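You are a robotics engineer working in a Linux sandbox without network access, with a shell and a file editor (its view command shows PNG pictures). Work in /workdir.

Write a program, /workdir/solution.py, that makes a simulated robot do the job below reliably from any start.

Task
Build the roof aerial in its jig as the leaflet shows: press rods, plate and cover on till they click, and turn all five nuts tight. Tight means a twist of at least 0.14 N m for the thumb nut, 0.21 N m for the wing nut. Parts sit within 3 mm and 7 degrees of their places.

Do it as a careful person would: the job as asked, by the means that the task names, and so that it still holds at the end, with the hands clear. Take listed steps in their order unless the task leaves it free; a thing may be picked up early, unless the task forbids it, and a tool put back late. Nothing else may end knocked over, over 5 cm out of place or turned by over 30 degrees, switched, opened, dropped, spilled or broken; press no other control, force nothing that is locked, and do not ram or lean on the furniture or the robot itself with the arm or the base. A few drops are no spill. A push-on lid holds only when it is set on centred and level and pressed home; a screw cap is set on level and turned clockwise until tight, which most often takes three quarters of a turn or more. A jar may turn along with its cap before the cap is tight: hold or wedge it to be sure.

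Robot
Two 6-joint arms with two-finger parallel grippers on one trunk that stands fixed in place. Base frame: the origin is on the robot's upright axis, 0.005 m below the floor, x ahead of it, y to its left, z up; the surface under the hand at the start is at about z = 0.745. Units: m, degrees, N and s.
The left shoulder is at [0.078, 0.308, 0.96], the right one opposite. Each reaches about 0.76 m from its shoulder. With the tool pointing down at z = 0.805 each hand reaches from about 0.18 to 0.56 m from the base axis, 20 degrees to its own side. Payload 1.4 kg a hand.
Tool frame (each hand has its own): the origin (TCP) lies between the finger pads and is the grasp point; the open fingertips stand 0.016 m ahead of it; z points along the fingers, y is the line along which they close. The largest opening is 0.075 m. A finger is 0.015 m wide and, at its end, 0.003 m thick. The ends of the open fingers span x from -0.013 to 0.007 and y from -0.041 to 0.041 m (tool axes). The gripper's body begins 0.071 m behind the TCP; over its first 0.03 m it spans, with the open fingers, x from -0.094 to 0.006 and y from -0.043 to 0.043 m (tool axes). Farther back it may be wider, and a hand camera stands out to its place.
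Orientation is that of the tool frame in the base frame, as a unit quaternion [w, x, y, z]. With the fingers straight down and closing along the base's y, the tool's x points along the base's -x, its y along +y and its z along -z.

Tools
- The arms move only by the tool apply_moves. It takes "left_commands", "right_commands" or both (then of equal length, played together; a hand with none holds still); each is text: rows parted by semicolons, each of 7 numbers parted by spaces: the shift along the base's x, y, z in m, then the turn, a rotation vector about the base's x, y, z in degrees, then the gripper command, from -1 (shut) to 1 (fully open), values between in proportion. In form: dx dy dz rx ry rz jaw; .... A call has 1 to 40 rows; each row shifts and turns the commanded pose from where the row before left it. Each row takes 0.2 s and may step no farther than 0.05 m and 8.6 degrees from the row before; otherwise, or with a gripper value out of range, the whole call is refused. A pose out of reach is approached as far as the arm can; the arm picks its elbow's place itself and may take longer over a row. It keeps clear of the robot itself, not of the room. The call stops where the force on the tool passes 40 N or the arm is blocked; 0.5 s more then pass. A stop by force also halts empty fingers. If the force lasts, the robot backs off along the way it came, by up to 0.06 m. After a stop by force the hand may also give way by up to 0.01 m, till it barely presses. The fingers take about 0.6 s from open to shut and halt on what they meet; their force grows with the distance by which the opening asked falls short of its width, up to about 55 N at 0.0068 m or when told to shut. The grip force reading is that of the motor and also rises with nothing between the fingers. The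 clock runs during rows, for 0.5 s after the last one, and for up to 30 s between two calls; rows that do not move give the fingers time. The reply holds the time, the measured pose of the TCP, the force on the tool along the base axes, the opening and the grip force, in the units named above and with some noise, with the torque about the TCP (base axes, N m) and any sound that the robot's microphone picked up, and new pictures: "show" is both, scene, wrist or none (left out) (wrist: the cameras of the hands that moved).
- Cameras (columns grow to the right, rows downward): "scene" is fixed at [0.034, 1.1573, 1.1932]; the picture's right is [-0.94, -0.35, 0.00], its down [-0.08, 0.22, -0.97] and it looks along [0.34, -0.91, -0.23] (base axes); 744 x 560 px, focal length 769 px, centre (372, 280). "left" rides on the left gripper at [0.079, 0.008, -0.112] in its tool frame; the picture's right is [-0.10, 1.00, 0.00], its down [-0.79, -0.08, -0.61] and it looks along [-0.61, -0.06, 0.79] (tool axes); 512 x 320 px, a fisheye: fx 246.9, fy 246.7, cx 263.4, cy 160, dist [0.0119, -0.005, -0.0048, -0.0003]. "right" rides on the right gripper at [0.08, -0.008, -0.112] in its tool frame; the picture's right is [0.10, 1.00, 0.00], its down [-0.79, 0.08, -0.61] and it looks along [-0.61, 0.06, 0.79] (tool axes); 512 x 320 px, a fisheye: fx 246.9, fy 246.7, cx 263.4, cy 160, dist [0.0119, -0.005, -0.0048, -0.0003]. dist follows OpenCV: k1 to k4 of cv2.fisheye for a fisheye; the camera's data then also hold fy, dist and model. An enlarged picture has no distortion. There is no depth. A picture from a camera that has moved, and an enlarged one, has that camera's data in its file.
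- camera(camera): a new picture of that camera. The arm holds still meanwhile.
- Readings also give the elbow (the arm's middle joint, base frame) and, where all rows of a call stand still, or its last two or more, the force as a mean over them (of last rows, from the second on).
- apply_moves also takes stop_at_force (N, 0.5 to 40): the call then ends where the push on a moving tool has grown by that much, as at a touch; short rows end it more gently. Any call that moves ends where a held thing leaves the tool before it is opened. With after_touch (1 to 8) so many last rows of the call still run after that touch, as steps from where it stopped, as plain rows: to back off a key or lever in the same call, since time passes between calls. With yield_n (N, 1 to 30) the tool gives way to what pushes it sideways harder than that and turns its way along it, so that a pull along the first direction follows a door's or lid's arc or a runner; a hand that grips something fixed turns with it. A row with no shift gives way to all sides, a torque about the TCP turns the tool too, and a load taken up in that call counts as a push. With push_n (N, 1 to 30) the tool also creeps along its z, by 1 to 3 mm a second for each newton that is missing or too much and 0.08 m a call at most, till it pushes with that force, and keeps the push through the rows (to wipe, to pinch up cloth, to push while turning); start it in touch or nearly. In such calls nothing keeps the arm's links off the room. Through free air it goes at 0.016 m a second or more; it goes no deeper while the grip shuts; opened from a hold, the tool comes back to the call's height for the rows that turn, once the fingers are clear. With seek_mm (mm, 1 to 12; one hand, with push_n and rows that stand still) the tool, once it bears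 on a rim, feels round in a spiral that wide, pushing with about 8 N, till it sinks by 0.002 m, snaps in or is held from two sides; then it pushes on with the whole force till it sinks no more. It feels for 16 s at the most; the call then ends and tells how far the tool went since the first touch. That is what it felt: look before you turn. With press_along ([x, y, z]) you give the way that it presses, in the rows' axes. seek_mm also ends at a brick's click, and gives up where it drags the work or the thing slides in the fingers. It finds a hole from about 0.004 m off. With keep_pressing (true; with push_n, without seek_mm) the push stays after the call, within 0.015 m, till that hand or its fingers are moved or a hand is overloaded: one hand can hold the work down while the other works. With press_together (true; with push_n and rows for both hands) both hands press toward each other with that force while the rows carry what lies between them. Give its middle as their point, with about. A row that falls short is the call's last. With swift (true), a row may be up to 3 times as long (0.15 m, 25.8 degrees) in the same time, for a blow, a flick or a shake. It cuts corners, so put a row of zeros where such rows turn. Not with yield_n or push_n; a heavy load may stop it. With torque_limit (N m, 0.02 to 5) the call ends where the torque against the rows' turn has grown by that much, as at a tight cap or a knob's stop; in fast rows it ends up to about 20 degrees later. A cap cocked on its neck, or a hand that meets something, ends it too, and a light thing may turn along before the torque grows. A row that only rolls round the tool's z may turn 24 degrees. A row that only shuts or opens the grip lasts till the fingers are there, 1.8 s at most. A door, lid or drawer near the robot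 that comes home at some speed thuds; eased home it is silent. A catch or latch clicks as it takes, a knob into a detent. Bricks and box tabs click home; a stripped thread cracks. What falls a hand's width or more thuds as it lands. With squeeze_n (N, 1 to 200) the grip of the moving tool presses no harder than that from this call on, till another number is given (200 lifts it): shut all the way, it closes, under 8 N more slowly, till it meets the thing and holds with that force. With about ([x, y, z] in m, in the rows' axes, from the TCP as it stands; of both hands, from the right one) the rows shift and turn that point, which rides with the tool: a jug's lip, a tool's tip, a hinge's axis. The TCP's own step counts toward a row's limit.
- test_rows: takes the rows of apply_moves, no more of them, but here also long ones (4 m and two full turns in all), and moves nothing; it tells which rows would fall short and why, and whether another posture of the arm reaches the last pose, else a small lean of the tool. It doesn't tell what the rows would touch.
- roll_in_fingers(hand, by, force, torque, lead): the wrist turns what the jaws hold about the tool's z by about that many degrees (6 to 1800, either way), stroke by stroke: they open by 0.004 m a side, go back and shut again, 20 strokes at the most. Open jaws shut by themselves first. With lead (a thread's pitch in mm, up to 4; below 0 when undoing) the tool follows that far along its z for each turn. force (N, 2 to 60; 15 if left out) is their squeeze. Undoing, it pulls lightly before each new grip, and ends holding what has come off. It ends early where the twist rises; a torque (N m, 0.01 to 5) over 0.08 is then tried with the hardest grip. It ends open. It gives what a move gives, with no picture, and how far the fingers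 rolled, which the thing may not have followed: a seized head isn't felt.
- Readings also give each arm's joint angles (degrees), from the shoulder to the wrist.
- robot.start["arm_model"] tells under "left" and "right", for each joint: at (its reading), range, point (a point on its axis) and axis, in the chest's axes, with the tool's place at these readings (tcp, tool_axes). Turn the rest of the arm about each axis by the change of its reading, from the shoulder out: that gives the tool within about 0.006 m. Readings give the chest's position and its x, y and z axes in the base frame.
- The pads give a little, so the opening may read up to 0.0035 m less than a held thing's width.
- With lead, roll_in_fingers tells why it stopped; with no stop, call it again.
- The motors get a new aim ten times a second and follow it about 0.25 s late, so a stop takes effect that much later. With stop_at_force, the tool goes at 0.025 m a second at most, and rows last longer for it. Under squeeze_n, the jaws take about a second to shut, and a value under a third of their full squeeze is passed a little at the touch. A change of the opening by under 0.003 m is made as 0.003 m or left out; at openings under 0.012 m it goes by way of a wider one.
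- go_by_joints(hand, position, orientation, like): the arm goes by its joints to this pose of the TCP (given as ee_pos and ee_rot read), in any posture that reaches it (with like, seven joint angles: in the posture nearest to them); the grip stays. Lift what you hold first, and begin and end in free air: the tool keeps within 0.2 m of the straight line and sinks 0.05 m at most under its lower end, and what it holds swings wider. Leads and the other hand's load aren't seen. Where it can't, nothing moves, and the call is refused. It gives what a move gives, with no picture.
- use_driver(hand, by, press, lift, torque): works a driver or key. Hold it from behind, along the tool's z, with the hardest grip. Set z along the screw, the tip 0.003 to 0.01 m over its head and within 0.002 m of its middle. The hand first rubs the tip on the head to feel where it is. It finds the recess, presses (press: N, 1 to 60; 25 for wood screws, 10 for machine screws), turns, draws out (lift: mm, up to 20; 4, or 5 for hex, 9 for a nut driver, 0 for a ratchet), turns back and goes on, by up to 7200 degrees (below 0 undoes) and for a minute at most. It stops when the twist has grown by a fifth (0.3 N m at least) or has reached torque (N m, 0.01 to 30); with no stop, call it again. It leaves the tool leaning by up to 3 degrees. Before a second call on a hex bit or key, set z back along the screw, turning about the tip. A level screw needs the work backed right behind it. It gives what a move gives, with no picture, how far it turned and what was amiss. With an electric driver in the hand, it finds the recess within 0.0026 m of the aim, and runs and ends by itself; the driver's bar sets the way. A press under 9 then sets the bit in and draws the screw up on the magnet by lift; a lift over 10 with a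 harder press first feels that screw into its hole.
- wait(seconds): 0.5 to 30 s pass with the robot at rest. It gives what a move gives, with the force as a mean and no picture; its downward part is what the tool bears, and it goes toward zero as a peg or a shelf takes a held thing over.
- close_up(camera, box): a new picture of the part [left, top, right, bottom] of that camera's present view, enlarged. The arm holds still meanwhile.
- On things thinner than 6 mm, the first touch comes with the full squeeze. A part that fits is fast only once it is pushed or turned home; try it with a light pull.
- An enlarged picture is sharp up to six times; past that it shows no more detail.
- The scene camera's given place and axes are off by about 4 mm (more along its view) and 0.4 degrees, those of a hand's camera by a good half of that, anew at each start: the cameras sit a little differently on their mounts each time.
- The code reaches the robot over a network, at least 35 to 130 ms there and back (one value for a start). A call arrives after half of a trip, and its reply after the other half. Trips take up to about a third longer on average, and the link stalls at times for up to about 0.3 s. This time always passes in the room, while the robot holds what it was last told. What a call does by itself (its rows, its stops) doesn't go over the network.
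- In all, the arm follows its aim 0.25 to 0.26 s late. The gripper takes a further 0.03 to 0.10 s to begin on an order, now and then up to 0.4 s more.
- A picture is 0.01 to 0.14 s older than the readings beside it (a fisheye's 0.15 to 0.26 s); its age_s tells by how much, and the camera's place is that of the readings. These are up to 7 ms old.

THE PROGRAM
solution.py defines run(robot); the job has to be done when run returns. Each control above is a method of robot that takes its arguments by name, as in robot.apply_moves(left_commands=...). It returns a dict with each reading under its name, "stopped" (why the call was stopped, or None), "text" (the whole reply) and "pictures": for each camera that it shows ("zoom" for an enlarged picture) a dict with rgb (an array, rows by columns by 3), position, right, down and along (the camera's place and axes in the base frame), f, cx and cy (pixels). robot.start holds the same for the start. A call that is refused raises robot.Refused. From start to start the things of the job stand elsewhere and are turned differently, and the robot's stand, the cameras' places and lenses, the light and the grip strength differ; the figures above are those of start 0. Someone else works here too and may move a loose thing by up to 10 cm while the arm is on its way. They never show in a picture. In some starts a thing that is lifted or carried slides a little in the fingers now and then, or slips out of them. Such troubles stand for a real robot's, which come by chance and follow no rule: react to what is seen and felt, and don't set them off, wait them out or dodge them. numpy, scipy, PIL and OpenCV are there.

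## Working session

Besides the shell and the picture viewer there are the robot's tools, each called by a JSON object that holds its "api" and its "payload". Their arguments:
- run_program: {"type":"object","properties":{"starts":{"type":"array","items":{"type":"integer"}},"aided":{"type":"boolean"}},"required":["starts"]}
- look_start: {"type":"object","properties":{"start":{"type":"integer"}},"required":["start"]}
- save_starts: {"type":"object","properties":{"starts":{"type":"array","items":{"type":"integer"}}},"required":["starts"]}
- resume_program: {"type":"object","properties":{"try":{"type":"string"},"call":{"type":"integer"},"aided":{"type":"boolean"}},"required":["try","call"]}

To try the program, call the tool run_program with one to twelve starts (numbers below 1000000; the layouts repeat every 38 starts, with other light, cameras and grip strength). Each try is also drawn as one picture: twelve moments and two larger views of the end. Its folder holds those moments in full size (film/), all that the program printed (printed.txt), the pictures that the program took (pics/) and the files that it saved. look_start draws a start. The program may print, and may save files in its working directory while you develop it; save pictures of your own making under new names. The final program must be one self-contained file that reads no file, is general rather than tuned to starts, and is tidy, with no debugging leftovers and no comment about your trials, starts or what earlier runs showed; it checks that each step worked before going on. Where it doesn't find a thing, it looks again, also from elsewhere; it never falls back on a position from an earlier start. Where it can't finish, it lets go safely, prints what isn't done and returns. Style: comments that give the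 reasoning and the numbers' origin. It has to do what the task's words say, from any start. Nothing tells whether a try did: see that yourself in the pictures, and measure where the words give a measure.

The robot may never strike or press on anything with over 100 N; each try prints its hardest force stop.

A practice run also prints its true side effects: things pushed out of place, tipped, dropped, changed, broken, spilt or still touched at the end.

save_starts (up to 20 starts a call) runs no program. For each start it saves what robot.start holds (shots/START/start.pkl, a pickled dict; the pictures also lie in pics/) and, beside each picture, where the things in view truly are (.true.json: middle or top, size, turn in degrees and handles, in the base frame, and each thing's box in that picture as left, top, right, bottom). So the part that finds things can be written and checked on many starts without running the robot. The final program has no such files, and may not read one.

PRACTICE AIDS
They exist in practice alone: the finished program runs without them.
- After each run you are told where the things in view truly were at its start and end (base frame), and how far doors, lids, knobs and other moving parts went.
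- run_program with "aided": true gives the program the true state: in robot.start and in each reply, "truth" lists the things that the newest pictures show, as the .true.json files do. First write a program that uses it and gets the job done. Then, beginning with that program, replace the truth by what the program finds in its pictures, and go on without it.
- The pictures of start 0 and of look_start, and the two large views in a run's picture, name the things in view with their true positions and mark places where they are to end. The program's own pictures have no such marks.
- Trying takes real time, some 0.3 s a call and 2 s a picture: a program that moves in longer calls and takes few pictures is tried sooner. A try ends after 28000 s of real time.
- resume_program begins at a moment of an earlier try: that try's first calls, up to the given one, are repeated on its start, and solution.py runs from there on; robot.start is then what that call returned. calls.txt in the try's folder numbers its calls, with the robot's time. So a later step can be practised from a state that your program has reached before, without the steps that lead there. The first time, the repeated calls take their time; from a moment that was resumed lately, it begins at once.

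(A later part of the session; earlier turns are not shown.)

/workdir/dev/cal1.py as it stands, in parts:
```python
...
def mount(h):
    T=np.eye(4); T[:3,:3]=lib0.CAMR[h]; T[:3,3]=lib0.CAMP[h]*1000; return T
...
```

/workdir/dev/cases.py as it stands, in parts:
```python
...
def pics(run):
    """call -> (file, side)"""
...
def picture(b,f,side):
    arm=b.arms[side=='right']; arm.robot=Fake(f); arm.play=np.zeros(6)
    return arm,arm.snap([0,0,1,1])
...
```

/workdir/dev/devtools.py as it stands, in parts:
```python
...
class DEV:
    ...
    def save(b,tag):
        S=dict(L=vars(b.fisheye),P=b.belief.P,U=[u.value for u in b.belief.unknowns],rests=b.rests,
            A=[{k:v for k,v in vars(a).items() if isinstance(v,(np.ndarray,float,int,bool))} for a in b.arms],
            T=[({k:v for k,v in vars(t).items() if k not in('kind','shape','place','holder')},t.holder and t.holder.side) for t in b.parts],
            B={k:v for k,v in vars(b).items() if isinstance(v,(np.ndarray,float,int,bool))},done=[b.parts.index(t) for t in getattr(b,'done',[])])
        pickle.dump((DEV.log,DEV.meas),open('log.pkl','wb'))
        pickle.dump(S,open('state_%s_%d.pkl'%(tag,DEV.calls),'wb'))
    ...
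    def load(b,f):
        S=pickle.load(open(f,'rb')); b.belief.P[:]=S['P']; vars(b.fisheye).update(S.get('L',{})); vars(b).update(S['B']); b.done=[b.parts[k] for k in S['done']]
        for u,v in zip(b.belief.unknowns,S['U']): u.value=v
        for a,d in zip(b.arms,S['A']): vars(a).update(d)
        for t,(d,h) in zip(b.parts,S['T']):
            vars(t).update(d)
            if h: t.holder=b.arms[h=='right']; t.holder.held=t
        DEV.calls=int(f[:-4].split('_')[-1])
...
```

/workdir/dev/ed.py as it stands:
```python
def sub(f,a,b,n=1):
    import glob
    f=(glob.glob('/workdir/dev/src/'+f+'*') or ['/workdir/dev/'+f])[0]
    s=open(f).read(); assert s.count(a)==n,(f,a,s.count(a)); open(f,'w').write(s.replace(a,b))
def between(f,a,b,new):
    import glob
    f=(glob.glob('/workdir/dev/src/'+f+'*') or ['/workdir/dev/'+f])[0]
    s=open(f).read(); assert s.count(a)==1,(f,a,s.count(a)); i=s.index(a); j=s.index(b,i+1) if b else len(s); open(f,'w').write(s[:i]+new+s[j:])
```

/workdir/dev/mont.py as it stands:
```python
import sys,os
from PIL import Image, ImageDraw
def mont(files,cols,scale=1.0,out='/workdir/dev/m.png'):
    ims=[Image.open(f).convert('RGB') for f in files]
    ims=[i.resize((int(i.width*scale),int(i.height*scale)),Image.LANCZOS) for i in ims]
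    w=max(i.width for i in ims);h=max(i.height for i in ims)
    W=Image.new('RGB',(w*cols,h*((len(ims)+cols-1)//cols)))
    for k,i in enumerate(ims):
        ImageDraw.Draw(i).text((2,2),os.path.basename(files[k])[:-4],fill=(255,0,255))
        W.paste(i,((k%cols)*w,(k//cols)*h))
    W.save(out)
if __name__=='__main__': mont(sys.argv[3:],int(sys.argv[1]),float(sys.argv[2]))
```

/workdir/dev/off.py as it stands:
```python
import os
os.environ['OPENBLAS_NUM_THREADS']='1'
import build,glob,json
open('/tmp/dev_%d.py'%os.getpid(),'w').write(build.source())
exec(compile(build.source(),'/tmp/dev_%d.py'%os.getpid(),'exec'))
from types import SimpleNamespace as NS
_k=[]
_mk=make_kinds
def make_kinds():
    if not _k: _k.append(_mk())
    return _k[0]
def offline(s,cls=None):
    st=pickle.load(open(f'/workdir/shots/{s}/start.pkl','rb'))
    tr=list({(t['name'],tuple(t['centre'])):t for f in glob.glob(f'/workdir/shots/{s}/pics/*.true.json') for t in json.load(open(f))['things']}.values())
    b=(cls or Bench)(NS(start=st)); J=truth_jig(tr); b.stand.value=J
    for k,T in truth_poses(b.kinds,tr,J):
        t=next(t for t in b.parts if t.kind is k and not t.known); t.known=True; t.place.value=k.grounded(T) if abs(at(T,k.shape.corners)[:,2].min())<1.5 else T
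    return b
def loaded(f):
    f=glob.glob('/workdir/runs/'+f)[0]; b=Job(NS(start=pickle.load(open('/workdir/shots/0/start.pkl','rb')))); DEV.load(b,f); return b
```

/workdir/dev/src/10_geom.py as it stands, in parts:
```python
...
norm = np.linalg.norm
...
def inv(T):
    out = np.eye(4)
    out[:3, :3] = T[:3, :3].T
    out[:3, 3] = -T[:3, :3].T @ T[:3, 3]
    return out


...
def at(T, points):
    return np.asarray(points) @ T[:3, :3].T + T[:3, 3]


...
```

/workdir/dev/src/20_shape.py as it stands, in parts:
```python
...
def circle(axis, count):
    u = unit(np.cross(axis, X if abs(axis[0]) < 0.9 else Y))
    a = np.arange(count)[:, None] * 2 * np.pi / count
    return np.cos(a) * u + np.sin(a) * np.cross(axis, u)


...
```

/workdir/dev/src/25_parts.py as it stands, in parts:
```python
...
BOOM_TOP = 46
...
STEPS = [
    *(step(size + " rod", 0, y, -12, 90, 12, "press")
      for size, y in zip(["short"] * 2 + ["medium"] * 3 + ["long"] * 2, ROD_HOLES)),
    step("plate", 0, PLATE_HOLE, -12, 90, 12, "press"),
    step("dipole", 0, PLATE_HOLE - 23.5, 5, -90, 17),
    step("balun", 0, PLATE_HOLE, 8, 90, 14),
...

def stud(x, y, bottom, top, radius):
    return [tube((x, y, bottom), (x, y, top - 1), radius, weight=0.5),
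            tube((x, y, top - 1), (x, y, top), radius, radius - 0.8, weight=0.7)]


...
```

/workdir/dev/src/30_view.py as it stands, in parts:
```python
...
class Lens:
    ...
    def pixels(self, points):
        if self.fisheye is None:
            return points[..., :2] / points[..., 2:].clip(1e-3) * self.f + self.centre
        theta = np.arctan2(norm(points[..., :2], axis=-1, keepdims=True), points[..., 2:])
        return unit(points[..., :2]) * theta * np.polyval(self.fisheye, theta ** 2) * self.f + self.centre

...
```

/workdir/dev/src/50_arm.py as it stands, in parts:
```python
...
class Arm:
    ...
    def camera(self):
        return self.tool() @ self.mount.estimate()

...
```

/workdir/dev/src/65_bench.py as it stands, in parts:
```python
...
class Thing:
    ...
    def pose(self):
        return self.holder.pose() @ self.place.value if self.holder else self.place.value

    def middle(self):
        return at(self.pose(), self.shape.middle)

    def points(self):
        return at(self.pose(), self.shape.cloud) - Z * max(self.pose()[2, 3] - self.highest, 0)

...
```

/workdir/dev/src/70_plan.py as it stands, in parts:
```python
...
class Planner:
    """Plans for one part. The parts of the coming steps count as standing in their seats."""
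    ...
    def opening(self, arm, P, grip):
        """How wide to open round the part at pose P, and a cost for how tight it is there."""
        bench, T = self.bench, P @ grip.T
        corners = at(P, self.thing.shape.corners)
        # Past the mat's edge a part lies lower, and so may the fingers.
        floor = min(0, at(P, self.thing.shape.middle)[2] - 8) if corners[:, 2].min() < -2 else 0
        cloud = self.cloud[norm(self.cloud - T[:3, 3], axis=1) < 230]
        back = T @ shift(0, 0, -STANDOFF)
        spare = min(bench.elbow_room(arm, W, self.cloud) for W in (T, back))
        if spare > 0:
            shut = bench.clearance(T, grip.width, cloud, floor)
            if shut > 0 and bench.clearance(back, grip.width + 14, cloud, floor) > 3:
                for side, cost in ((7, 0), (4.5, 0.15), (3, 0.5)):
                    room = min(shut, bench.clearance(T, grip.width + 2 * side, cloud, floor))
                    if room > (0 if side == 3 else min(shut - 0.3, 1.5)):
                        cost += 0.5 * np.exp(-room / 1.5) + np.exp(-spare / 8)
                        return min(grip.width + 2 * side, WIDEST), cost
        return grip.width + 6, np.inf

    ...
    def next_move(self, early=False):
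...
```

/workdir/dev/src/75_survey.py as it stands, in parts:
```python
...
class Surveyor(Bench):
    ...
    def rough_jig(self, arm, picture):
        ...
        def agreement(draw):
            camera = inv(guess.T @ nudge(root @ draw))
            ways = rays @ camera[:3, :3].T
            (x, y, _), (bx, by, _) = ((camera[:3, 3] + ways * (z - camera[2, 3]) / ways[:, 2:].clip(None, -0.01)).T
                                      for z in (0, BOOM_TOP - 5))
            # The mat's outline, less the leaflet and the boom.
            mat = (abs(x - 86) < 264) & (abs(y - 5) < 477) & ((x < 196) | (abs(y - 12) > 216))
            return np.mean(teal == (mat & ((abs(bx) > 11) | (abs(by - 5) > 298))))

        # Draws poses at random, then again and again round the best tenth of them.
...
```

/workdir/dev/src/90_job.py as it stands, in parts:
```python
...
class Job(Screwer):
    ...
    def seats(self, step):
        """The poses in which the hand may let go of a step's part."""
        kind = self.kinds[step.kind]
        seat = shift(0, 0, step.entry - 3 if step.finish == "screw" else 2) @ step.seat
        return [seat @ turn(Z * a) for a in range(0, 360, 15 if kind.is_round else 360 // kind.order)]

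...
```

View /workdir/dev/m.png

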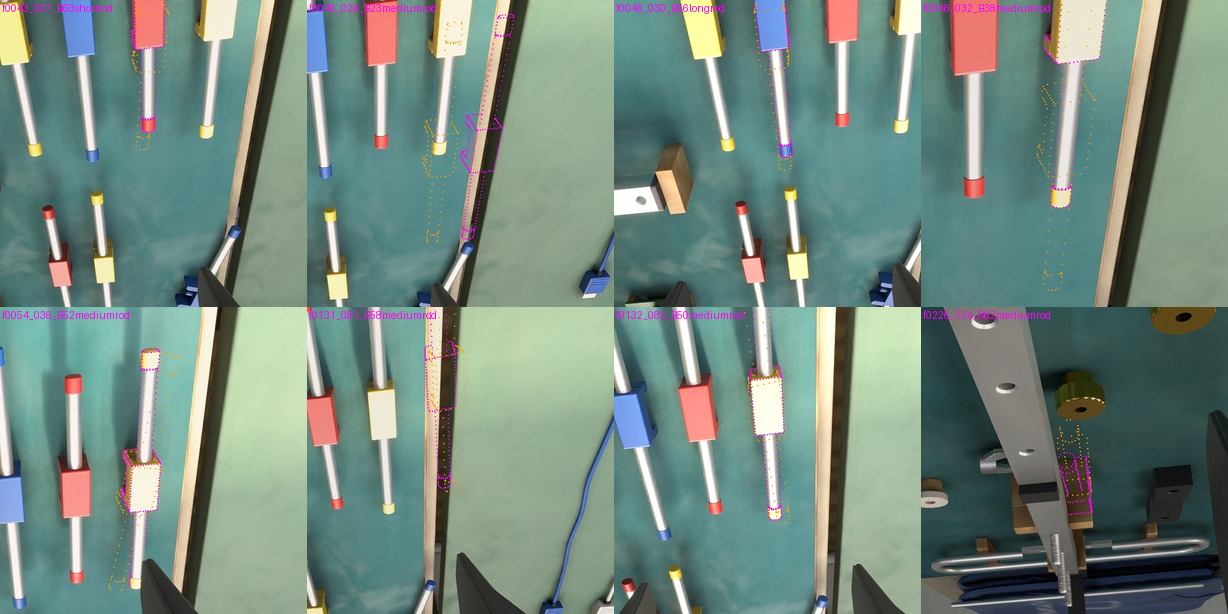

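```bash
cd /workdir/dev; cat src/50_arm*
```

```text
# ----------------------------------------------------------------------------
# The arms
# ----------------------------------------------------------------------------

# Each joint's place on the link before it and its axis, from robot.start["arm_model"].
LINKS = [((0, 0, 0), Z), ((20, 0, 0), Y), ((0, 0, 264), Y),
         ((-60, 0, 245), Y), ((0, 0, 74), -X), ((0, 0, 0), -Z)]
WRIST_TO_TCP = np.array([44, 0, 166.3])
# The joints' ranges less a little; the elbow is straight at 13.8 degrees.
LOWEST = np.array([-140, -85, 17, -87, -87, -117])
HIGHEST = np.array([140, 115, 160, 87, 87, 117])
# N m for each degree by which a joint is kept from its aim, from pressing on the mat.
STIFFNESS = np.array([80, 80, 80, 10, 10, 10]) * RAD
# The play by which a link trails its motor, and the links' masses (link, kg, place);
# both from fitting the camera's true poses to the readings.
BACKLASH = np.array([0.155, 0.02, 0.02, 0.02, 0.05, 0.05])
MASSES = [(1, 1.3, (0, 0, 130)), (2, 0.9, (-50, 0, 120)), (3, 0.45, (0, 0, 55)),
          (4, 0.36, (0, 0, 0)), (5, 0.7, (0, 0, 70))]
# By how much friction keeps an unloaded joint from its aim, from the readings at rest.
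DEAD_BAND = np.array([0.39, 0.42, 0.35, 0.5, 0.58, 0.6])
# A joint's miss that isn't worth a move, as each move comes with noise of its own.
NEAR_ENOUGH = np.array([0.04, 0.04, 0.04, 0.1, 0.12, 0.2])
# What that fit leaves unexplained at the tool.
SLACK = about(0.5, 0.1)

WIDEST = 75
EMPTY = 1  # a narrower gap holds nothing: a nut's wing, the thinnest thing here, reads 2
FINGERTIP = 16


def finger_piece(*sections):
    return Solid([(x, y, z) for z, back, thick in sections for x in (back, 6.5) for y in (0, thick)])


# The finger on the tool's +y side when shut: a blade that grows to a wide root.
FINGER = Shape([finger_piece((16, -5, 2.4), (0, -18, 5), (-12, -29, 7)),
                finger_piece((-12, -29, 7), (-42, -61, 16.5), (-55, -75, 20.5), (-68, -75, 20.5)),
                finger_piece((-42, -61, 16.5), (-53, -94.5, 20), (-68, -94.5, 20))], spacing=8)
# The gripper's body, the wrist, the camera's stalk and the camera.
PALM = Shape([box((-94.5, 6.5), 43, (-88, -63)), tube((-44, 0, -88), (-44, 0, -195), 31),
              box((-20, 80), 13, (-129, -115)), box((71, 105), 22, (-139, -105))], spacing=8)


def links(q):
    """The poses of the six links and of the tool, from the shoulder."""
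    poses = [np.eye(4)]
    for (place, axis), a in zip(LINKS, q):
        poses.append(poses[-1] @ shift(*place) @ turn(axis * a))
    return poses[1:] + [poses[-1] @ shift(*WRIST_TO_TCP)]


def jacobian(q):
    """The tool's nudge, in its own axes, for one degree of each joint."""
    *poses, tool = links(q)
    return np.array([carry(inv(tool) @ T)[:, 3:] @ axis for T, (_, axis) in zip(poses, LINKS)]).T


def gravity(q):
    """The torque (N m) that the arm's weight puts on each joint."""
    poses = np.array(links(q)[:6])
    axes = np.einsum("nij,nj->ni", poses[:, :3, :3], [axis for _, axis in LINKS])
    torque = np.zeros(6)
    for k, kg, place in MASSES:
        lever = (at(poses[k], place) - poses[:, :3, 3]) / 1000
        torque[:k + 1] += 9.8 * kg * (lever[:, 0] * axes[:, 1] - lever[:, 1] * axes[:, 0])[:k + 1]
    return torque


def joint_angles(T):
    """The angles for one or many tool poses; out of reach, the elbow comes out straight."""
    R = T[..., :3, :3]
    wrist = T[..., :3, 3] - R @ WRIST_TO_TCP
    q0 = np.arctan2(wrist[..., 1], wrist[..., 0])
    c, s = np.cos(q0)[..., None], np.sin(q0)[..., None]
    out, side = c * R[..., 0, :] + s * R[..., 1, :], c * R[..., 1, :] - s * R[..., 0, :]
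    q4 = np.arcsin(side[..., 2].clip(-1, 1))
    q5 = np.arctan2(-side[..., 0], side[..., 1])
    pitch = (np.arctan2(out[..., 2], R[..., 2, 2]) + 1) % (2 * np.pi) - 1
    r = np.hypot(wrist[..., 0], wrist[..., 1]) - 20 - 74 * np.sin(pitch)
    z = wrist[..., 2] - 74 * np.cos(pitch)
    upper, fore = 264, np.hypot(245, 60)
    bend = np.arccos(((r * r + z * z - upper ** 2 - fore ** 2) / (2 * upper * fore)).clip(-1, 1))
    q1 = np.arctan2(r, z) - np.arctan2(fore * np.sin(bend), upper + fore * np.cos(bend))
    q2 = bend + np.arctan2(60, 245)
    return np.stack([q0, q1, q2, pitch - q1 - q2, q4, q5], -1) / RAD


HOME = np.array([0, 15, 90, 75, 0, 0])
STRETCHED = 70  # with the elbow straighter than this, the readings get worse
HOME_SLOPES = links(HOME)[-1][:3, :3] @ jacobian(HOME)[:3]


def offsets(q):
    """The tool's shift (mm) that comes with a degree's error in each joint's zero.

    Camera measurements show that the tool's place reads true in the home posture whatever
    the zeros are, and that this offset's outward part fades as the elbow straightens.
    """
    heading, tilt = q[..., 0] * RAD, (q[..., 1] + (q[..., 2] - 13.8) / 2) * RAD
    out = np.stack([np.sin(tilt) * np.cos(heading), np.sin(tilt) * np.sin(heading), np.cos(tilt)], -1)
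    faded = 0.019 * (STRETCHED - q[..., 2:3]).clip(0) * out
    return faded[..., None] * (out @ HOME_SLOPES)[..., None, :] - HOME_SLOPES


def rotation_of(columns):
    u, _, vt = np.linalg.svd(np.array(columns).T)
    T = np.eye(4)
    T[:3, :3] = u @ vt
    return T


def eased(count):
    """Fractions of a way, closer together at both ends so that the soft arm doesn't swing."""
    steps = np.minimum(np.minimum(np.arange(count) + 1, count - np.arange(count) - 0.3), 2)
    return np.cumsum(steps) / steps.sum()


class Arm:
    """One arm: where its tool truly is, and moves to true poses in the world."""

    def __init__(self, robot, side, belief, jig, heard):
        self.robot, self.side, self.jig, self.heard = robot, side, jig, heard
        self.sign = s = 1 if side == "left" else -1
        self.shoulder = shift(60, 300 * s, 960)
        # The camera's given pose on the tool, to more digits than the data sheet has.
        place = (80.44, 8.36, -111.5) if s > 0 else (78.65, -8.27, -112.97)
        self.given_mount = shift(*place) @ rotation_of(
            [(-0.0975 * s, 0.9952, 0), (-0.7871, -0.0771 * s, -0.612), (-0.6091, -0.0597 * s, 0.7909)])
        # The readings are off by how the arm is bolted on, by each joint's zero and
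        # by how far its gears give under load (degrees for each N m).
        self.root = Unknown(belief, self.shoulder, about(3.5, 0.6))
        self.zero = Unknown(belief, np.zeros(6), [0.5, 0.5, 0.5, 3, 3, 3])
        self.give = Unknown(belief, np.array([0, 0.06, 0.06, 0.6, 1.4, 0]), [0, 0.03, 0.03, 0.3, 0.4, 0])
        self.mount = Unknown(belief, self.given_mount, about(2, 0.3))
        self.slack = Unknown(belief, np.eye(4), SLACK)
        self.aside = np.array([35 * s, 0, 88, 80, 0, 0])  # a posture out of the other arm's way
        self.mat = TEAL
        self.held = self.grip = None
        self.opening = WIDEST
        self.play = np.zeros(6)  # how far each link trails its motor
        self.trim = np.zeros(6)  # what has been learnt of each joint's droop
        self.motors = None
        self.read(robot.start)
        self.goal = self.q
        self.aim = self.shoulder @ links(self.q)[-1]
        self.adrift = False

    def read(self, reply):
        w, x, y, z = reply[self.side + "_ee_rot"]
        T = shift(*np.multiply(reply[self.side + "_ee_pos"], 1000))
        T[:3, :3] = Rotation.from_quat([x, y, z, w]).as_matrix()
        self.motors = joint_angles(inv(self.shoulder) @ T)
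        self.gap = reply[self.side + "_finger_gap"] * 1000
        self.reply = reply

    @property
    def q(self):
        return self.motors - self.play

    def sag(self, q):
        return self.zero.value + self.give.value * gravity(q)

    def stand(self):
        return inv(self.jig.value) @ self.root.value

    def reach(self, q):
        """The tool's true pose from the shoulder at these readings."""
        return shift(*offsets(q) @ self.zero.value) @ links(q + self.sag(q))[-1]

    def tool(self):
        q, T = self.q, self.reach(self.q)
        J = jacobian(q + self.sag(q)) @ (self.zero.J + gravity(q)[:, None] * self.give.J)
        J[:3] += T[:3, :3].T @ offsets(q) @ self.zero.J
        return self.jig.estimate().inverse() @ self.root.estimate() @ Estimate(T, J) @ self.slack.estimate()

    def camera(self):
        return self.tool() @ self.mount.estimate()

    def pose(self, q=None):
        return self.stand() @ self.reach(self.q if q is None else q) @ self.slack.value

    def rough_angles(self, T, sag=None, rounds=2):
        """The readings for one or many tool poses, to a degree or so."""
        T, sag = inv(self.stand()) @ T, self.zero.value if sag is None else sag
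        place, q = T[..., :3, 3].copy(), HOME
        for _ in range(rounds):
            T[..., :3, 3] = place - offsets(q) @ self.zero.value
            q = joint_angles(T) - sag
        return q

    def angles(self, T):
        return self.rough_angles(T @ inv(self.slack.value), self.sag(self.rough_angles(T)), 5)

    def send(self, aims, **options):
        """Plays one row for each set of joint angles; tells whether all of them ran."""
        rows, jaw = [], min(2 * self.opening / WIDEST - 1, 1)
        for q in aims:
            T = self.aim if q is None else self.shoulder @ links(q.clip(LOWEST, HIGHEST))[-1]
            size = max(norm((T - self.aim)[:3, 3]) / 49, norm(rotvec(T @ inv(self.aim))) / 8.5)
            for left in range(int(size / (3 if options.get("swift") else 1)) + 1, 0, -1):
                # The robot takes a row to 0.1 mm and 0.01 degrees; the aim follows what it takes.
                step = ((T - self.aim)[:3, 3] / left).round(1)
                spin = (rotvec(T @ inv(self.aim)) / left).round(2)
                self.aim = shift(*step) @ turn_about(self.aim[:3, 3], spin) @ self.aim
                rows.append(" ".join(f"{v:.4f}" for v in [*step / 1000, *spin, jaw]))
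        for first in range(0, len(rows), 40):
            commands = {self.side + "_commands": ";".join(rows[first:first + 40])}
            if not self.take(self.robot.apply_moves(**commands, **options)):
                return False
        return True

    def listen(self, reply):
        self.heard += re.findall(r"\w+", " ".join(re.findall(r"heard:(.*)", reply["text"])))
        return reply

    def take(self, reply):
        before = links(self.q)[-1]
        self.read(reply)
        moved = as_six(inv(before) @ links(self.q)[-1])
        self.slack.fade(0.98 * np.exp(-norm(moved[:3]) / 150 - norm(moved[3:]) / 40),
                        SLACK * (1 + max(STRETCHED - self.q[2], 0) / 18))
        self.listen(reply)
        short = bool(reply["stopped"]) or "out of reach" in reply["text"]
        if short:
            # The commanded pose is now known only roughly.
            self.goal, self.aim, self.adrift = self.q, self.shoulder @ links(self.q)[-1], True
        if self.held and self.gap < EMPTY:
            raise Mishap("it has slipped from the fingers")
        return not short

    def follow(self, goals, load=None, touching=False, urge=0, **options):
        """Goes through joint angles, aiming ahead by what friction holds back.

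        load is a force and torque (N, N m, tool axes) for each goal, to bear on whatever is touched.
        urge is how much farther still to aim each joint that goes that way.
        """
        aims, q, play = [], self.q, self.play
        turning_point, heading = q, np.zeros(6)
        for k, goal in enumerate(goals):
            # A joint that is near enough gets an aim in the middle of its dead band, and so rests.
            way = np.sign(goal - q) * (abs(goal - q) > NEAR_ENOUGH)
            turning_point = np.where(way * heading < 0, q, turning_point)
            q, play, heading = np.where(way, [goal, BACKLASH * way, way], [q, play, heading])
            band = DEAD_BAND + 0.065 * abs(gravity(goal)) + (urge * way).clip(0)
            aims.append(q + play + band * way + self.trim)
            if load is not None:
                aims[-1] += (load[k] / about(1000 * RAD, 1)) @ jacobian(goal) * (1 / STIFFNESS + self.give.value)
        self.goal = goals[-1]
        first = self.q  #dev
        done = self.send(aims, **options)
        # A link stays where it last turned round till its motor has taken up the play.
        self.play = (self.motors - turning_point).clip(-BACKLASH, BACKLASH)
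        DEV.log.append(dict(side=self.side, n=len(goals), first=first, goal=self.goal, q=self.q, trim=self.trim.copy(), touch=touching or load is not None, swift=options.get('swift'), call=DEV.calls))  #dev
        if done and not touching and load is None and not options:
            self.trim = (self.trim + 0.06 * (q + play - self.motors).clip(-0.6, 0.6)).clip(-0.5, 0.5)
        return done

    def glide(self, *poses, pace=12, **options):
        """Goes in straight lines through poses, by about pace mm a row."""
        goals, start = [], self.pose()
        for T in poses:
            way = as_six(inv(start) @ T)
            count = max(norm(way[:3]) / pace, norm(way[3:]) / 7)
            goals += [self.angles(start @ nudge(way * t)) for t in eased(int(count * 1.3) + 1)]
            start = T
        # The last row is doubled, so that the arm is at rest for the next picture.
        return self.follow(goals + goals[-1:], **options)

    def bear_down(self, poses, forces, point, **options):
        """Goes through poses, a row each, pressing down with so many newtons at a point of the tool."""
        pushes = [-force * T[2, :3] for T, force in zip(poses, forces)]
        load = [np.r_[push, np.cross(point / 1000, push)] for push in pushes]
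        return self.follow([self.angles(T) for T in poses], load, **options)

    def swing(self, *stops, speed=1):
        """Goes quickly through free air, by way of joint angles."""
        goals, start = [], self.q
        for stop in stops:
            way = jacobian((start + stop) / 2) @ (stop - start)
            count = max(norm(way[:3]) / 42, norm(way[3:]) / 18, abs(stop - start)[:5].max() / 8)
            goals += [start + (stop - start) * t for t in eased(int(count / speed + 2.2))]
            start = stop
        return self.follow(goals, swift=True)

    def settle(self, T, sideways, upright, points=(Z * FINGERTIP,), tries=6, **options):
        """Closes in on a pose till these points of the tool miss it by no more than so many mm."""
        urge = 0
        for _ in range(tries):
            miss = at(self.pose(), points) - at(T, points)
            if norm(miss[:, :2], axis=1).max() < sideways and abs(miss[:, 2].mean()) < upright:
                break
            # A joint that friction has stopped short wouldn't stir for the same aim again.
            short = (self.goal - self.q).clip(-0.35, 0.35)
            urge = urge * (urge * short > 0) + 0.6 * short
            self.glide(T, urge=urge, **options)
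        DEV.say("   settle", _, (at(self.pose(), points) - at(T, points)).ravel())  #dev

    def is_caught(self):
        """Whether the tool is twice as far from its goal as it ever stays in free air."""
        return norm((self.pose() - self.pose(self.goal))[:3, 3]) > 14

    def regain(self):
        """Sets the commanded pose outright after a call that was cut short; in free air only."""
        if self.adrift:
            x, y, z, w = Rotation.from_matrix(self.aim[:3, :3]).as_quat()
            try:
                self.adrift = not self.take(self.robot.go_by_joints(
                    hand=self.side, position=list(self.aim[:3, 3] / 1000), orientation=[w, x, y, z],
                    like=self.reply[self.side + "_joint angles"]))
            except self.robot.Refused:
                pass

    def jaws(self, opening):
        self.opening = float(np.clip(opening, 0, WIDEST))
        self.send([None])

    def grips(self, grip):
        """Whether the shut fingers are as far apart as they should be for a grip."""
        return EMPTY < self.gap < grip.width + 3 and (grip.squirms or self.gap > grip.width - 6)

    def snap(self, frame=None):
        """A picture from the hand camera, enlarged to a frame if one is given."""
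        if frame is None:
            reply = self.robot.camera(camera=self.side)
        else:
            reply = self.robot.close_up(camera=self.side, box=[int(v) for v in frame])
        data = self.listen(reply)["pictures"][self.side if frame is None else "zoom"]
        # The camera's data hold the tool's reading to one more digit than a move's reply.
        given = shift(*np.multiply(data["position"], 1000)) @ rotation_of(
            [data["right"], data["down"], data["along"]])
        self.motors = joint_angles(inv(self.shoulder) @ given @ inv(self.given_mount))
        return Picture(data)

    def hides(self, points, margin=2.5):
        """Which points, in the camera's axes, lie behind the gripper."""
        points, eye = at(self.mount.value, points), self.mount.value[:3, 3]
        hidden = PALM.hides(points, eye, margin, 1)
        for s in SIDES:
            mirror, apart = np.array([1, s, 1]), Y * self.gap / 2
            hidden |= FINGER.hides(points * mirror - apart, eye * mirror - apart, margin)
        return hidden
```

```bash
cd /workdir/dev; R=../runs/050_start48; python mont.py 3 0.9 $R/f0300_* $R/f0310_* $R/f0322_* $R/f0332_* $R/f0342_* $R/f0354_*; grep "^\[\(29[0-9]\|3[0-5][0-9]\) " $R/out.txt | grep swing | head; python - <<'E'
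import pickle,numpy as np
np.set_printoptions(precision=1,suppress=True)
L=pickle.load(open('/workdir/runs/050_start48/log.pkl','rb'))
for e in L:
    if isinstance(e,dict) and (299<=e.get('call',0)<=306 or 355<=e.get('call',0)<=358): print(e['call'],e['goal'],e['q']-e['goal'])
E
```

```text
[296 449s w895] swing right 1 22
[298 456s w900] swing left 1 22
[308 468s w940] swing left 1 22
[318 481s w974] swing left 1 22
[320 485s w977] swing left 1 22
[330 496s w1004] swing left 1 22
[340 509s w1033] swing left 1 22
[350 523s w1061] swing left 1 22
[352 527s w1083] swing left 1 22
```

View /workdir/dev/m.png

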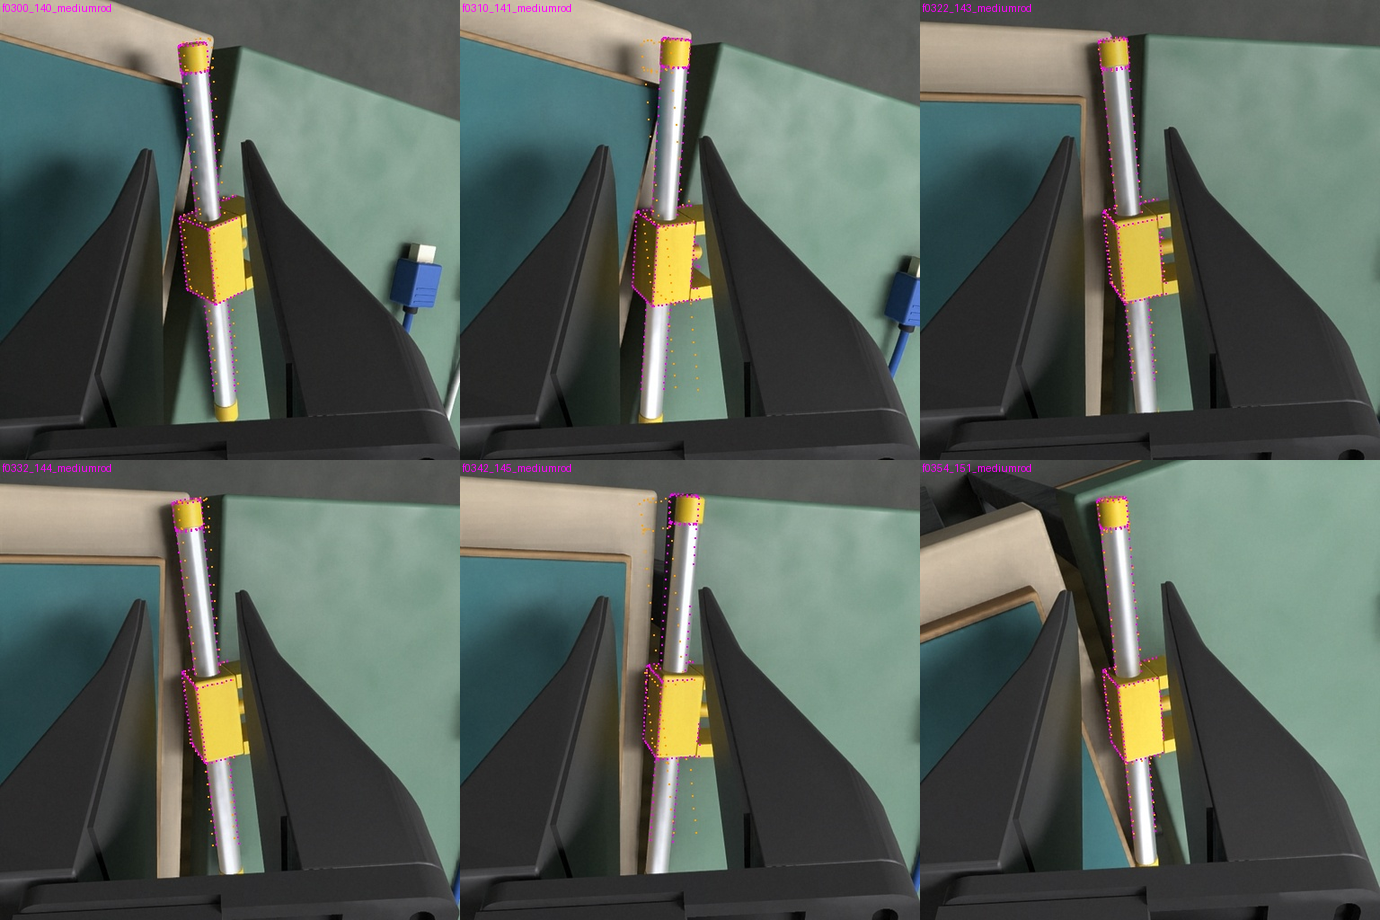

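```bash
cd /workdir/dev; sed -n 1,16p src/25*; sed -n 48,64p src/25*; python - <<'E'
import json,glob
for f in glob.glob('/workdir/shots/48/pics/*.true.json')[:3]:
    d=json.load(open(f)); print(d.keys()); print(sorted({t['name'] for t in d['things']}))
E
```

```text
# ----------------------------------------------------------------------------
# The kit. Sizes are measured from close pictures of the parts. A part's origin
# is the middle of its underside. The world's axes are the jig's: x across the
# boom and away from the robot, y along it to the left, z up from the mat.
# ----------------------------------------------------------------------------

SIDES = (-1, 1)
BOOM_TOP = 46
ROD_HOLES = [279.6 - 38 * k for k in range(7)]
PLATE_HOLE = -4.1
SHORT_STUD = -142.1
LONG_STUDS = (-194.1, -262.1)
MAT = np.array([175, 468])  # the mat reaches at least this far from the jig's middle
TEAL = np.array([0.48, 0.04])  # its chroma in white light
OFF_MAT = 0.25  # half the way from that to grey

def jig_shape():
    top = BOOM_TOP
    solids = [box(9, (-277.7, 288.6), (top - 1, top)), box(9, (-277.7, 288.6), (28, top - 1), weight=0.15),
              box(9, (-57.2, -43.2), (top, top + 5), bevel=0.5),
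              *stud(0, SHORT_STUD, top, top + 19, 3)]
    for y in LONG_STUDS:
        solids += stud(0, y, top, top + 28, 3)
    for cap in ((-281.7, -277.7), (288.6, 292.6)):
        solids.append(box(9, cap, (28, top + 0.3), bevel=0.5))
    # The boom has half a millimetre of play in the wooden stops and cradles.
    for stop in ((-293, -282), (293.3, 304.3)):
        solids.append(box(16, stop, (0, 40), bevel=0.3, weight=0.3))
    for y in (222.4, -142.2):
        solids.append(box(9.5, (y - 7, y + 7), (0, 28), weight=0.3))
        solids += [box((9.5 * s, 24 * s), (y - 7, y + 7), (0, 42), bevel=0.3, weight=0.3) for s in SIDES]
    return Shape(solids, [hole((0, y, top), 3) for y in ROD_HOLES + [PLATE_HOLE]], spacing=2)

dict_keys(['time_s', 'things'])
['balun board', 'dipole loop', 'long director rod', 'mast saddle', 'mast strap', 'medium director rod', 'nylon washer', 'reflector grid', 'short director rod', 'terminal plate', 'thumb nut']
dict_keys(['time_s', 'things'])
['balun board', 'dipole loop', 'long director rod', 'mast saddle', 'mast strap', 'medium director rod', 'nylon washer', 'reflector grid', 'short director rod', 'terminal plate', 'thumb nut']
dict_keys(['time_s', 'things'])
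['balun board', 'dipole loop', 'long director rod', 'mast saddle', 'mast strap', 'medium director rod', 'nylon washer', 'reflector grid', 'short director rod', 'terminal plate', 'thumb nut']
```

```bash
cd /workdir/dev; cat > t72.py <<'E'
from cases import *
DEV.out=open('/dev/null','w')
run='050_start48'
b=loaded(run+'/state_k3*'); P=pics(run)
ims=[]
for c in (300,332,354):
    arm,pic=picture(b,*P[c]); cam=arm.pose()@arm.mount.value
    im=cv2.resize(pic.rgb.astype(np.uint8),None,fx=1.2,fy=1.2)
    for y,z,col in ((482,0,(255,0,0)),(486,4,(255,0,255)),(495,-8,(0,0,255))):
        pts=np.array([(x,y,z) for x in range(-178-(y-482),0,4)]+[(-178-(y-482),yy,z) for yy in range(400,y,4)],float)
        for u,v in pic.pixels(at(inv(cam),pts))*1.2: cv2.circle(im,(int(u),int(v)),1,col,-1)
    ims.append(im); print(cam[:3,3])
Image.fromarray(np.hstack(ims)).save('m.png')
E
python t72.py
```

```text
[-152.8  387.9  157.7]
[-189.9  447.4  176.9]
[-226.4  467.8  163.6]
```

View /workdir/dev/m.png

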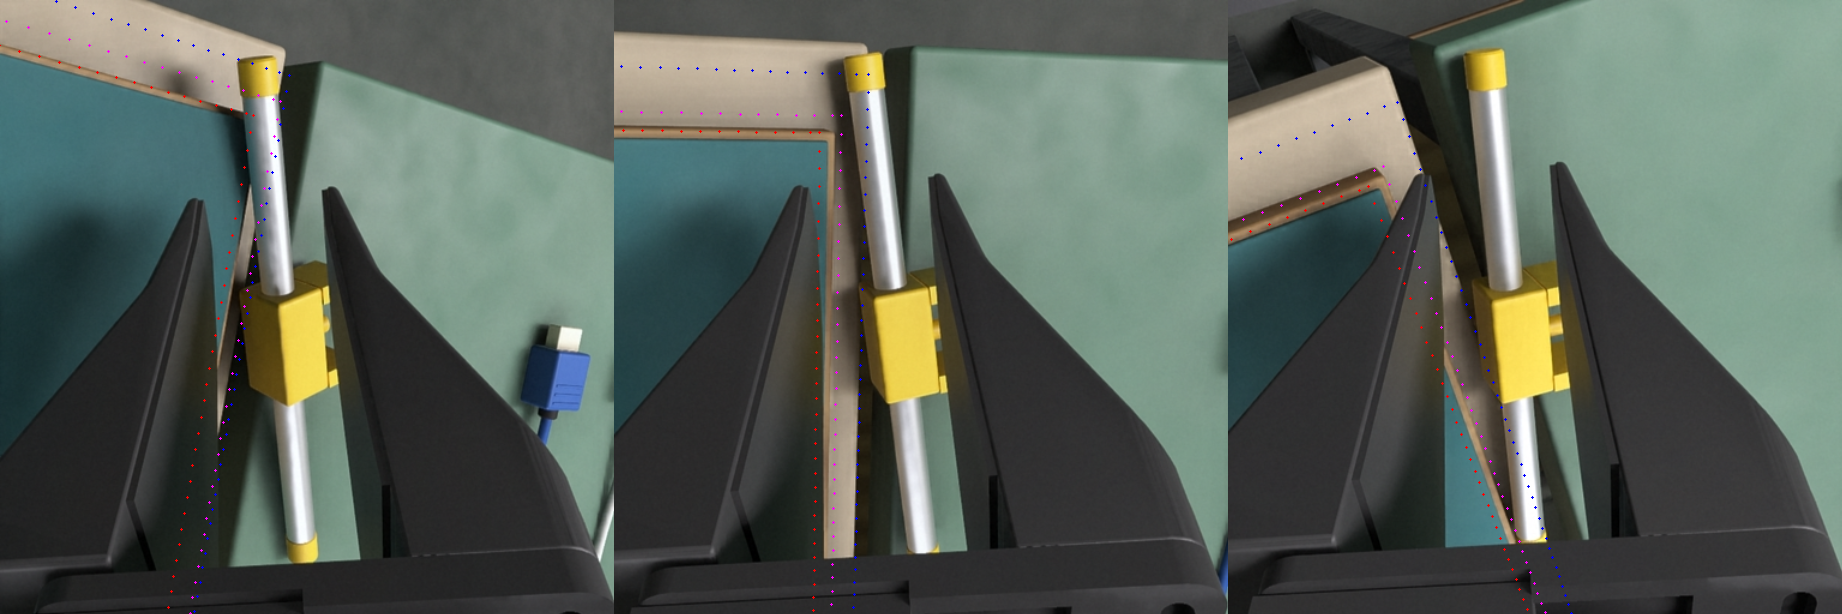

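```bash
cd /workdir/dev; cat > e.py <<'E'
from ed import *
sub('70', '''        corners = at(P, self.thing.shape.corners)
        # Past the mat's edge a part lies lower, and so may the fingers.
        floor = min(0, at(P, self.thing.shape.middle)[2] - 8) if corners[:, 2].min() < -2 else 0
        cloud = self.cloud[norm(self.cloud - T[:3, 3], axis=1) < 230]
''', '''        floor, cloud = 0, self.cloud[norm(self.cloud - T[:3, 3], axis=1) < 230]
        if at(P, self.thing.shape.corners)[:, 2].min() < -2:
            # Past the mat's edge a part lies lower, and there so may the fingers.
            floor = min(0, at(P, self.thing.shape.middle)[2] - 8)
            ground = T[:3, 3] * [1, 1, 0] + np.mgrid[-50:51:2, -50:51:2, 0:1].reshape(3, -1).T
            cloud = np.r_[cloud, ground[over_mat(ground, 4)]]
''')
sub('25', '''def stud(x, y''', '''def over_mat(points, margin=0):
    return (abs(points[..., :2] - [86, 5]) < np.array([264, 477]) + margin).all(-1)


def stud(x, y''')
sub('75', '''            (x, y, _), (bx, by, _) = ((camera[:3, 3] + ways * (z - camera[2, 3]) / ways[:, 2:].clip(None, -0.01)).T
                                      for z in (0, BOOM_TOP - 5))
            # The mat's outline, less the leaflet and the boom.
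            mat = (abs(x - 86) < 264) & (abs(y - 5) < 477) & ((x < 196) | (abs(y - 12) > 216))
            return np.mean(teal == (mat & ((abs(bx) > 11) | (abs(by - 5) > 298))))
''', '''            low, high = (camera[:3, 3] + ways * (z - camera[2, 3]) / ways[:, 2:].clip(None, -0.01)
                         for z in (0, BOOM_TOP - 5))
            leaflet = (low[:, 0] > 196) & (abs(low[:, 1] - 12) < 216)
            boom = (abs(high[:, 0]) < 11) & (abs(high[:, 1] - 5) < 298)
            return np.mean(teal == (over_mat(low) & ~leaflet & ~boom))
''')
E
python e.py; grep -n "def load" -A25 devtools.py; cat > t73.py <<'E'
from cases import *
for run in sys.argv[1:]:
    b=loaded(run+'/state_s*')
    for t in b.parts:
        if t.known and at(t.pose(),t.shape.corners)[:,2].min()<-2:
            step=next(s for s in STEPS if s.kind==t.kind.name)
            print(run,t.middle(),at(t.pose(),t.shape.corners)[:,2].min(),flush=True)
            Planner(b,t,b.seats(step)).next_move()
E
python t73.py 050_start48 042_start18 042_start6 039_start14 041_start13 038_start10 050_start4{0,1,2,9} 050_start5{0,5,6} 2>&1 | cut -c1-200
```

```text
52:    def load(b,f):
53-        S=pickle.load(open(f,'rb')); b.belief.P[:]=S['P']; vars(b.fisheye).update(S.get('L',{})); vars(b).update(S['B']); b.done=[b.parts[k] for k in S['done']]
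54-        for u,v in zip(b.belief.unknowns,S['U']): u.value=v
55-        for a,d in zip(b.arms,S['A']): vars(a).update(d)
56-        for t,(d,h) in zip(b.parts,S['T']):
57-            vars(t).update(d)
58-            if h: t.holder=b.arms[h=='right']; t.holder.held=t
59-        DEV.calls=int(f[:-4].split('_')[-1])
60-class Spy:
61-    def __init__(s,r): s.r=r; s.start=r.start; s.Refused=r.Refused; s.log=[]; s.seen={}; s.truth=r.start.get('truth',[]); s.fix()
62-    def fix(s):
63-        if 'scene' not in s.start.get('pictures',{}):
64-            f='/workdir/shots/%s/start.pkl'%os.getcwd().split('start')[-1]
65-            old=pickle.load(open(f if os.path.exists(f) else '/workdir/shots/0/start.pkl','rb'))
66-            s.start={**old,**s.start,'pictures':old['pictures']}
67-    def __getattr__(s,n):
68-        def f(**k):
69-            if time.time()>DEV.limit or os.path.exists('/workdir/STOP'): raise RuntimeError('time limit')
70-            r=getattr(s.r,n)(**k); DEV.calls+=1; DEV.t=r.get('time_s',DEV.t); s.truth=r.get('truth',s.truth)
71-            odd=[l for l in r['text'].split('\n') if not re.match(r'(left|right)(_| joints)|chest|time_s|stops so far',l)] if n not in('camera','close_up') else []
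72-            odd=[l for l in odd if not l.startswith('stops so far')]
73-            if odd: DEV.say('  !!',n,odd)
74-            return r
75-        return f
76-def truth_jig(truth):
77-    g=lambda n:[t for t in truth if t['name']==n][0]
050_start48 [-129.7  507.3    1.2] -10.305365487970962
[79 0s w5] plan medium rod 6.86 left via [-134.8  519.2    0.1] -> [ 65.  432.    1.7] up 85 12 w 7.99 tip [  4.2 -51.   18. ] lean 16 58
050_start48 [ 74.1 499.9   2.6] -11.29645083514677
[79 0s w7] plan long rod 4.46 left via [ 69.4 511.1  -1.9] -> [ 85.  432.    1.7] up 70 12 w 7.8 tip [  3.5 -59.   16.7] lean 21 38
039_start14 [141.6 490.5   8.7] -5.416411434376327
[103 0s w7] plan long rod 1.92 left final [141.  489.6  -4.3] -> [ 0.  89.6 36. ] up 4 0 w 16.0 tip [-0.  -1.9 14.8] lean 18 20
041_start13 [ 83.6 496.9   3.9] -13.327179611928958
[82 0s w9] plan short rod 4.68 left via [ 72.7 503.7   2.1] -> [ 75.  442.    1.7] up 82 12 w 7.93 tip [-3.4 40.8 17.6] lean 26 55
038_start10 [-130.5  506.7    2. ] -9.924256417304777
[73 0s w11] plan medium rod 6.74 left via [-135.6  518.6    1. ] -> [ 65.  432.    1.7] up 86 12 w 7.99 tip [-4.2 51.  18. ] lean 17 58
038_start10 [ 72.5 499.2   2.8] -11.169196332287154
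[73 0s w12] plan long rod 4.43 left via [ 67.7 510.4  -1.7] -> [ 85.  432.    1.7] up 70 12 w 7.8 tip [-3.4 57.8 16.8] lean 20 40
050_start49 [-53.4 516.4  -0.3] -10.624844466863474
[109 0s w15] plan medium rod 6.19 left via [-45.9 527.   -1.4] -> [-45.  342.    1.7] up 85 12 w 7.99 tip [ 4.1 27.2 18. ] lean 25 59
050_start56 [-57.7 495.2  -1.4] -16.698250335657455
[82 0s w17] plan long rod 9.88 left via [-57.8 487.    8.7] -> [-111.5 -106.7    8. ] up 141 90 w 27.6 tip [1.  0.  7.1] lean 1 50
050_start56 [158.  478.1   6. ] -2.1333633289811633
[82 0s w27] plan long rod 16.18 left via [166.4 468.2   6.1] -> [-105.   312.     1.7] up 90 12 w 7.87 tip [ 0.4 60.6 19.4] lean 34 65
```

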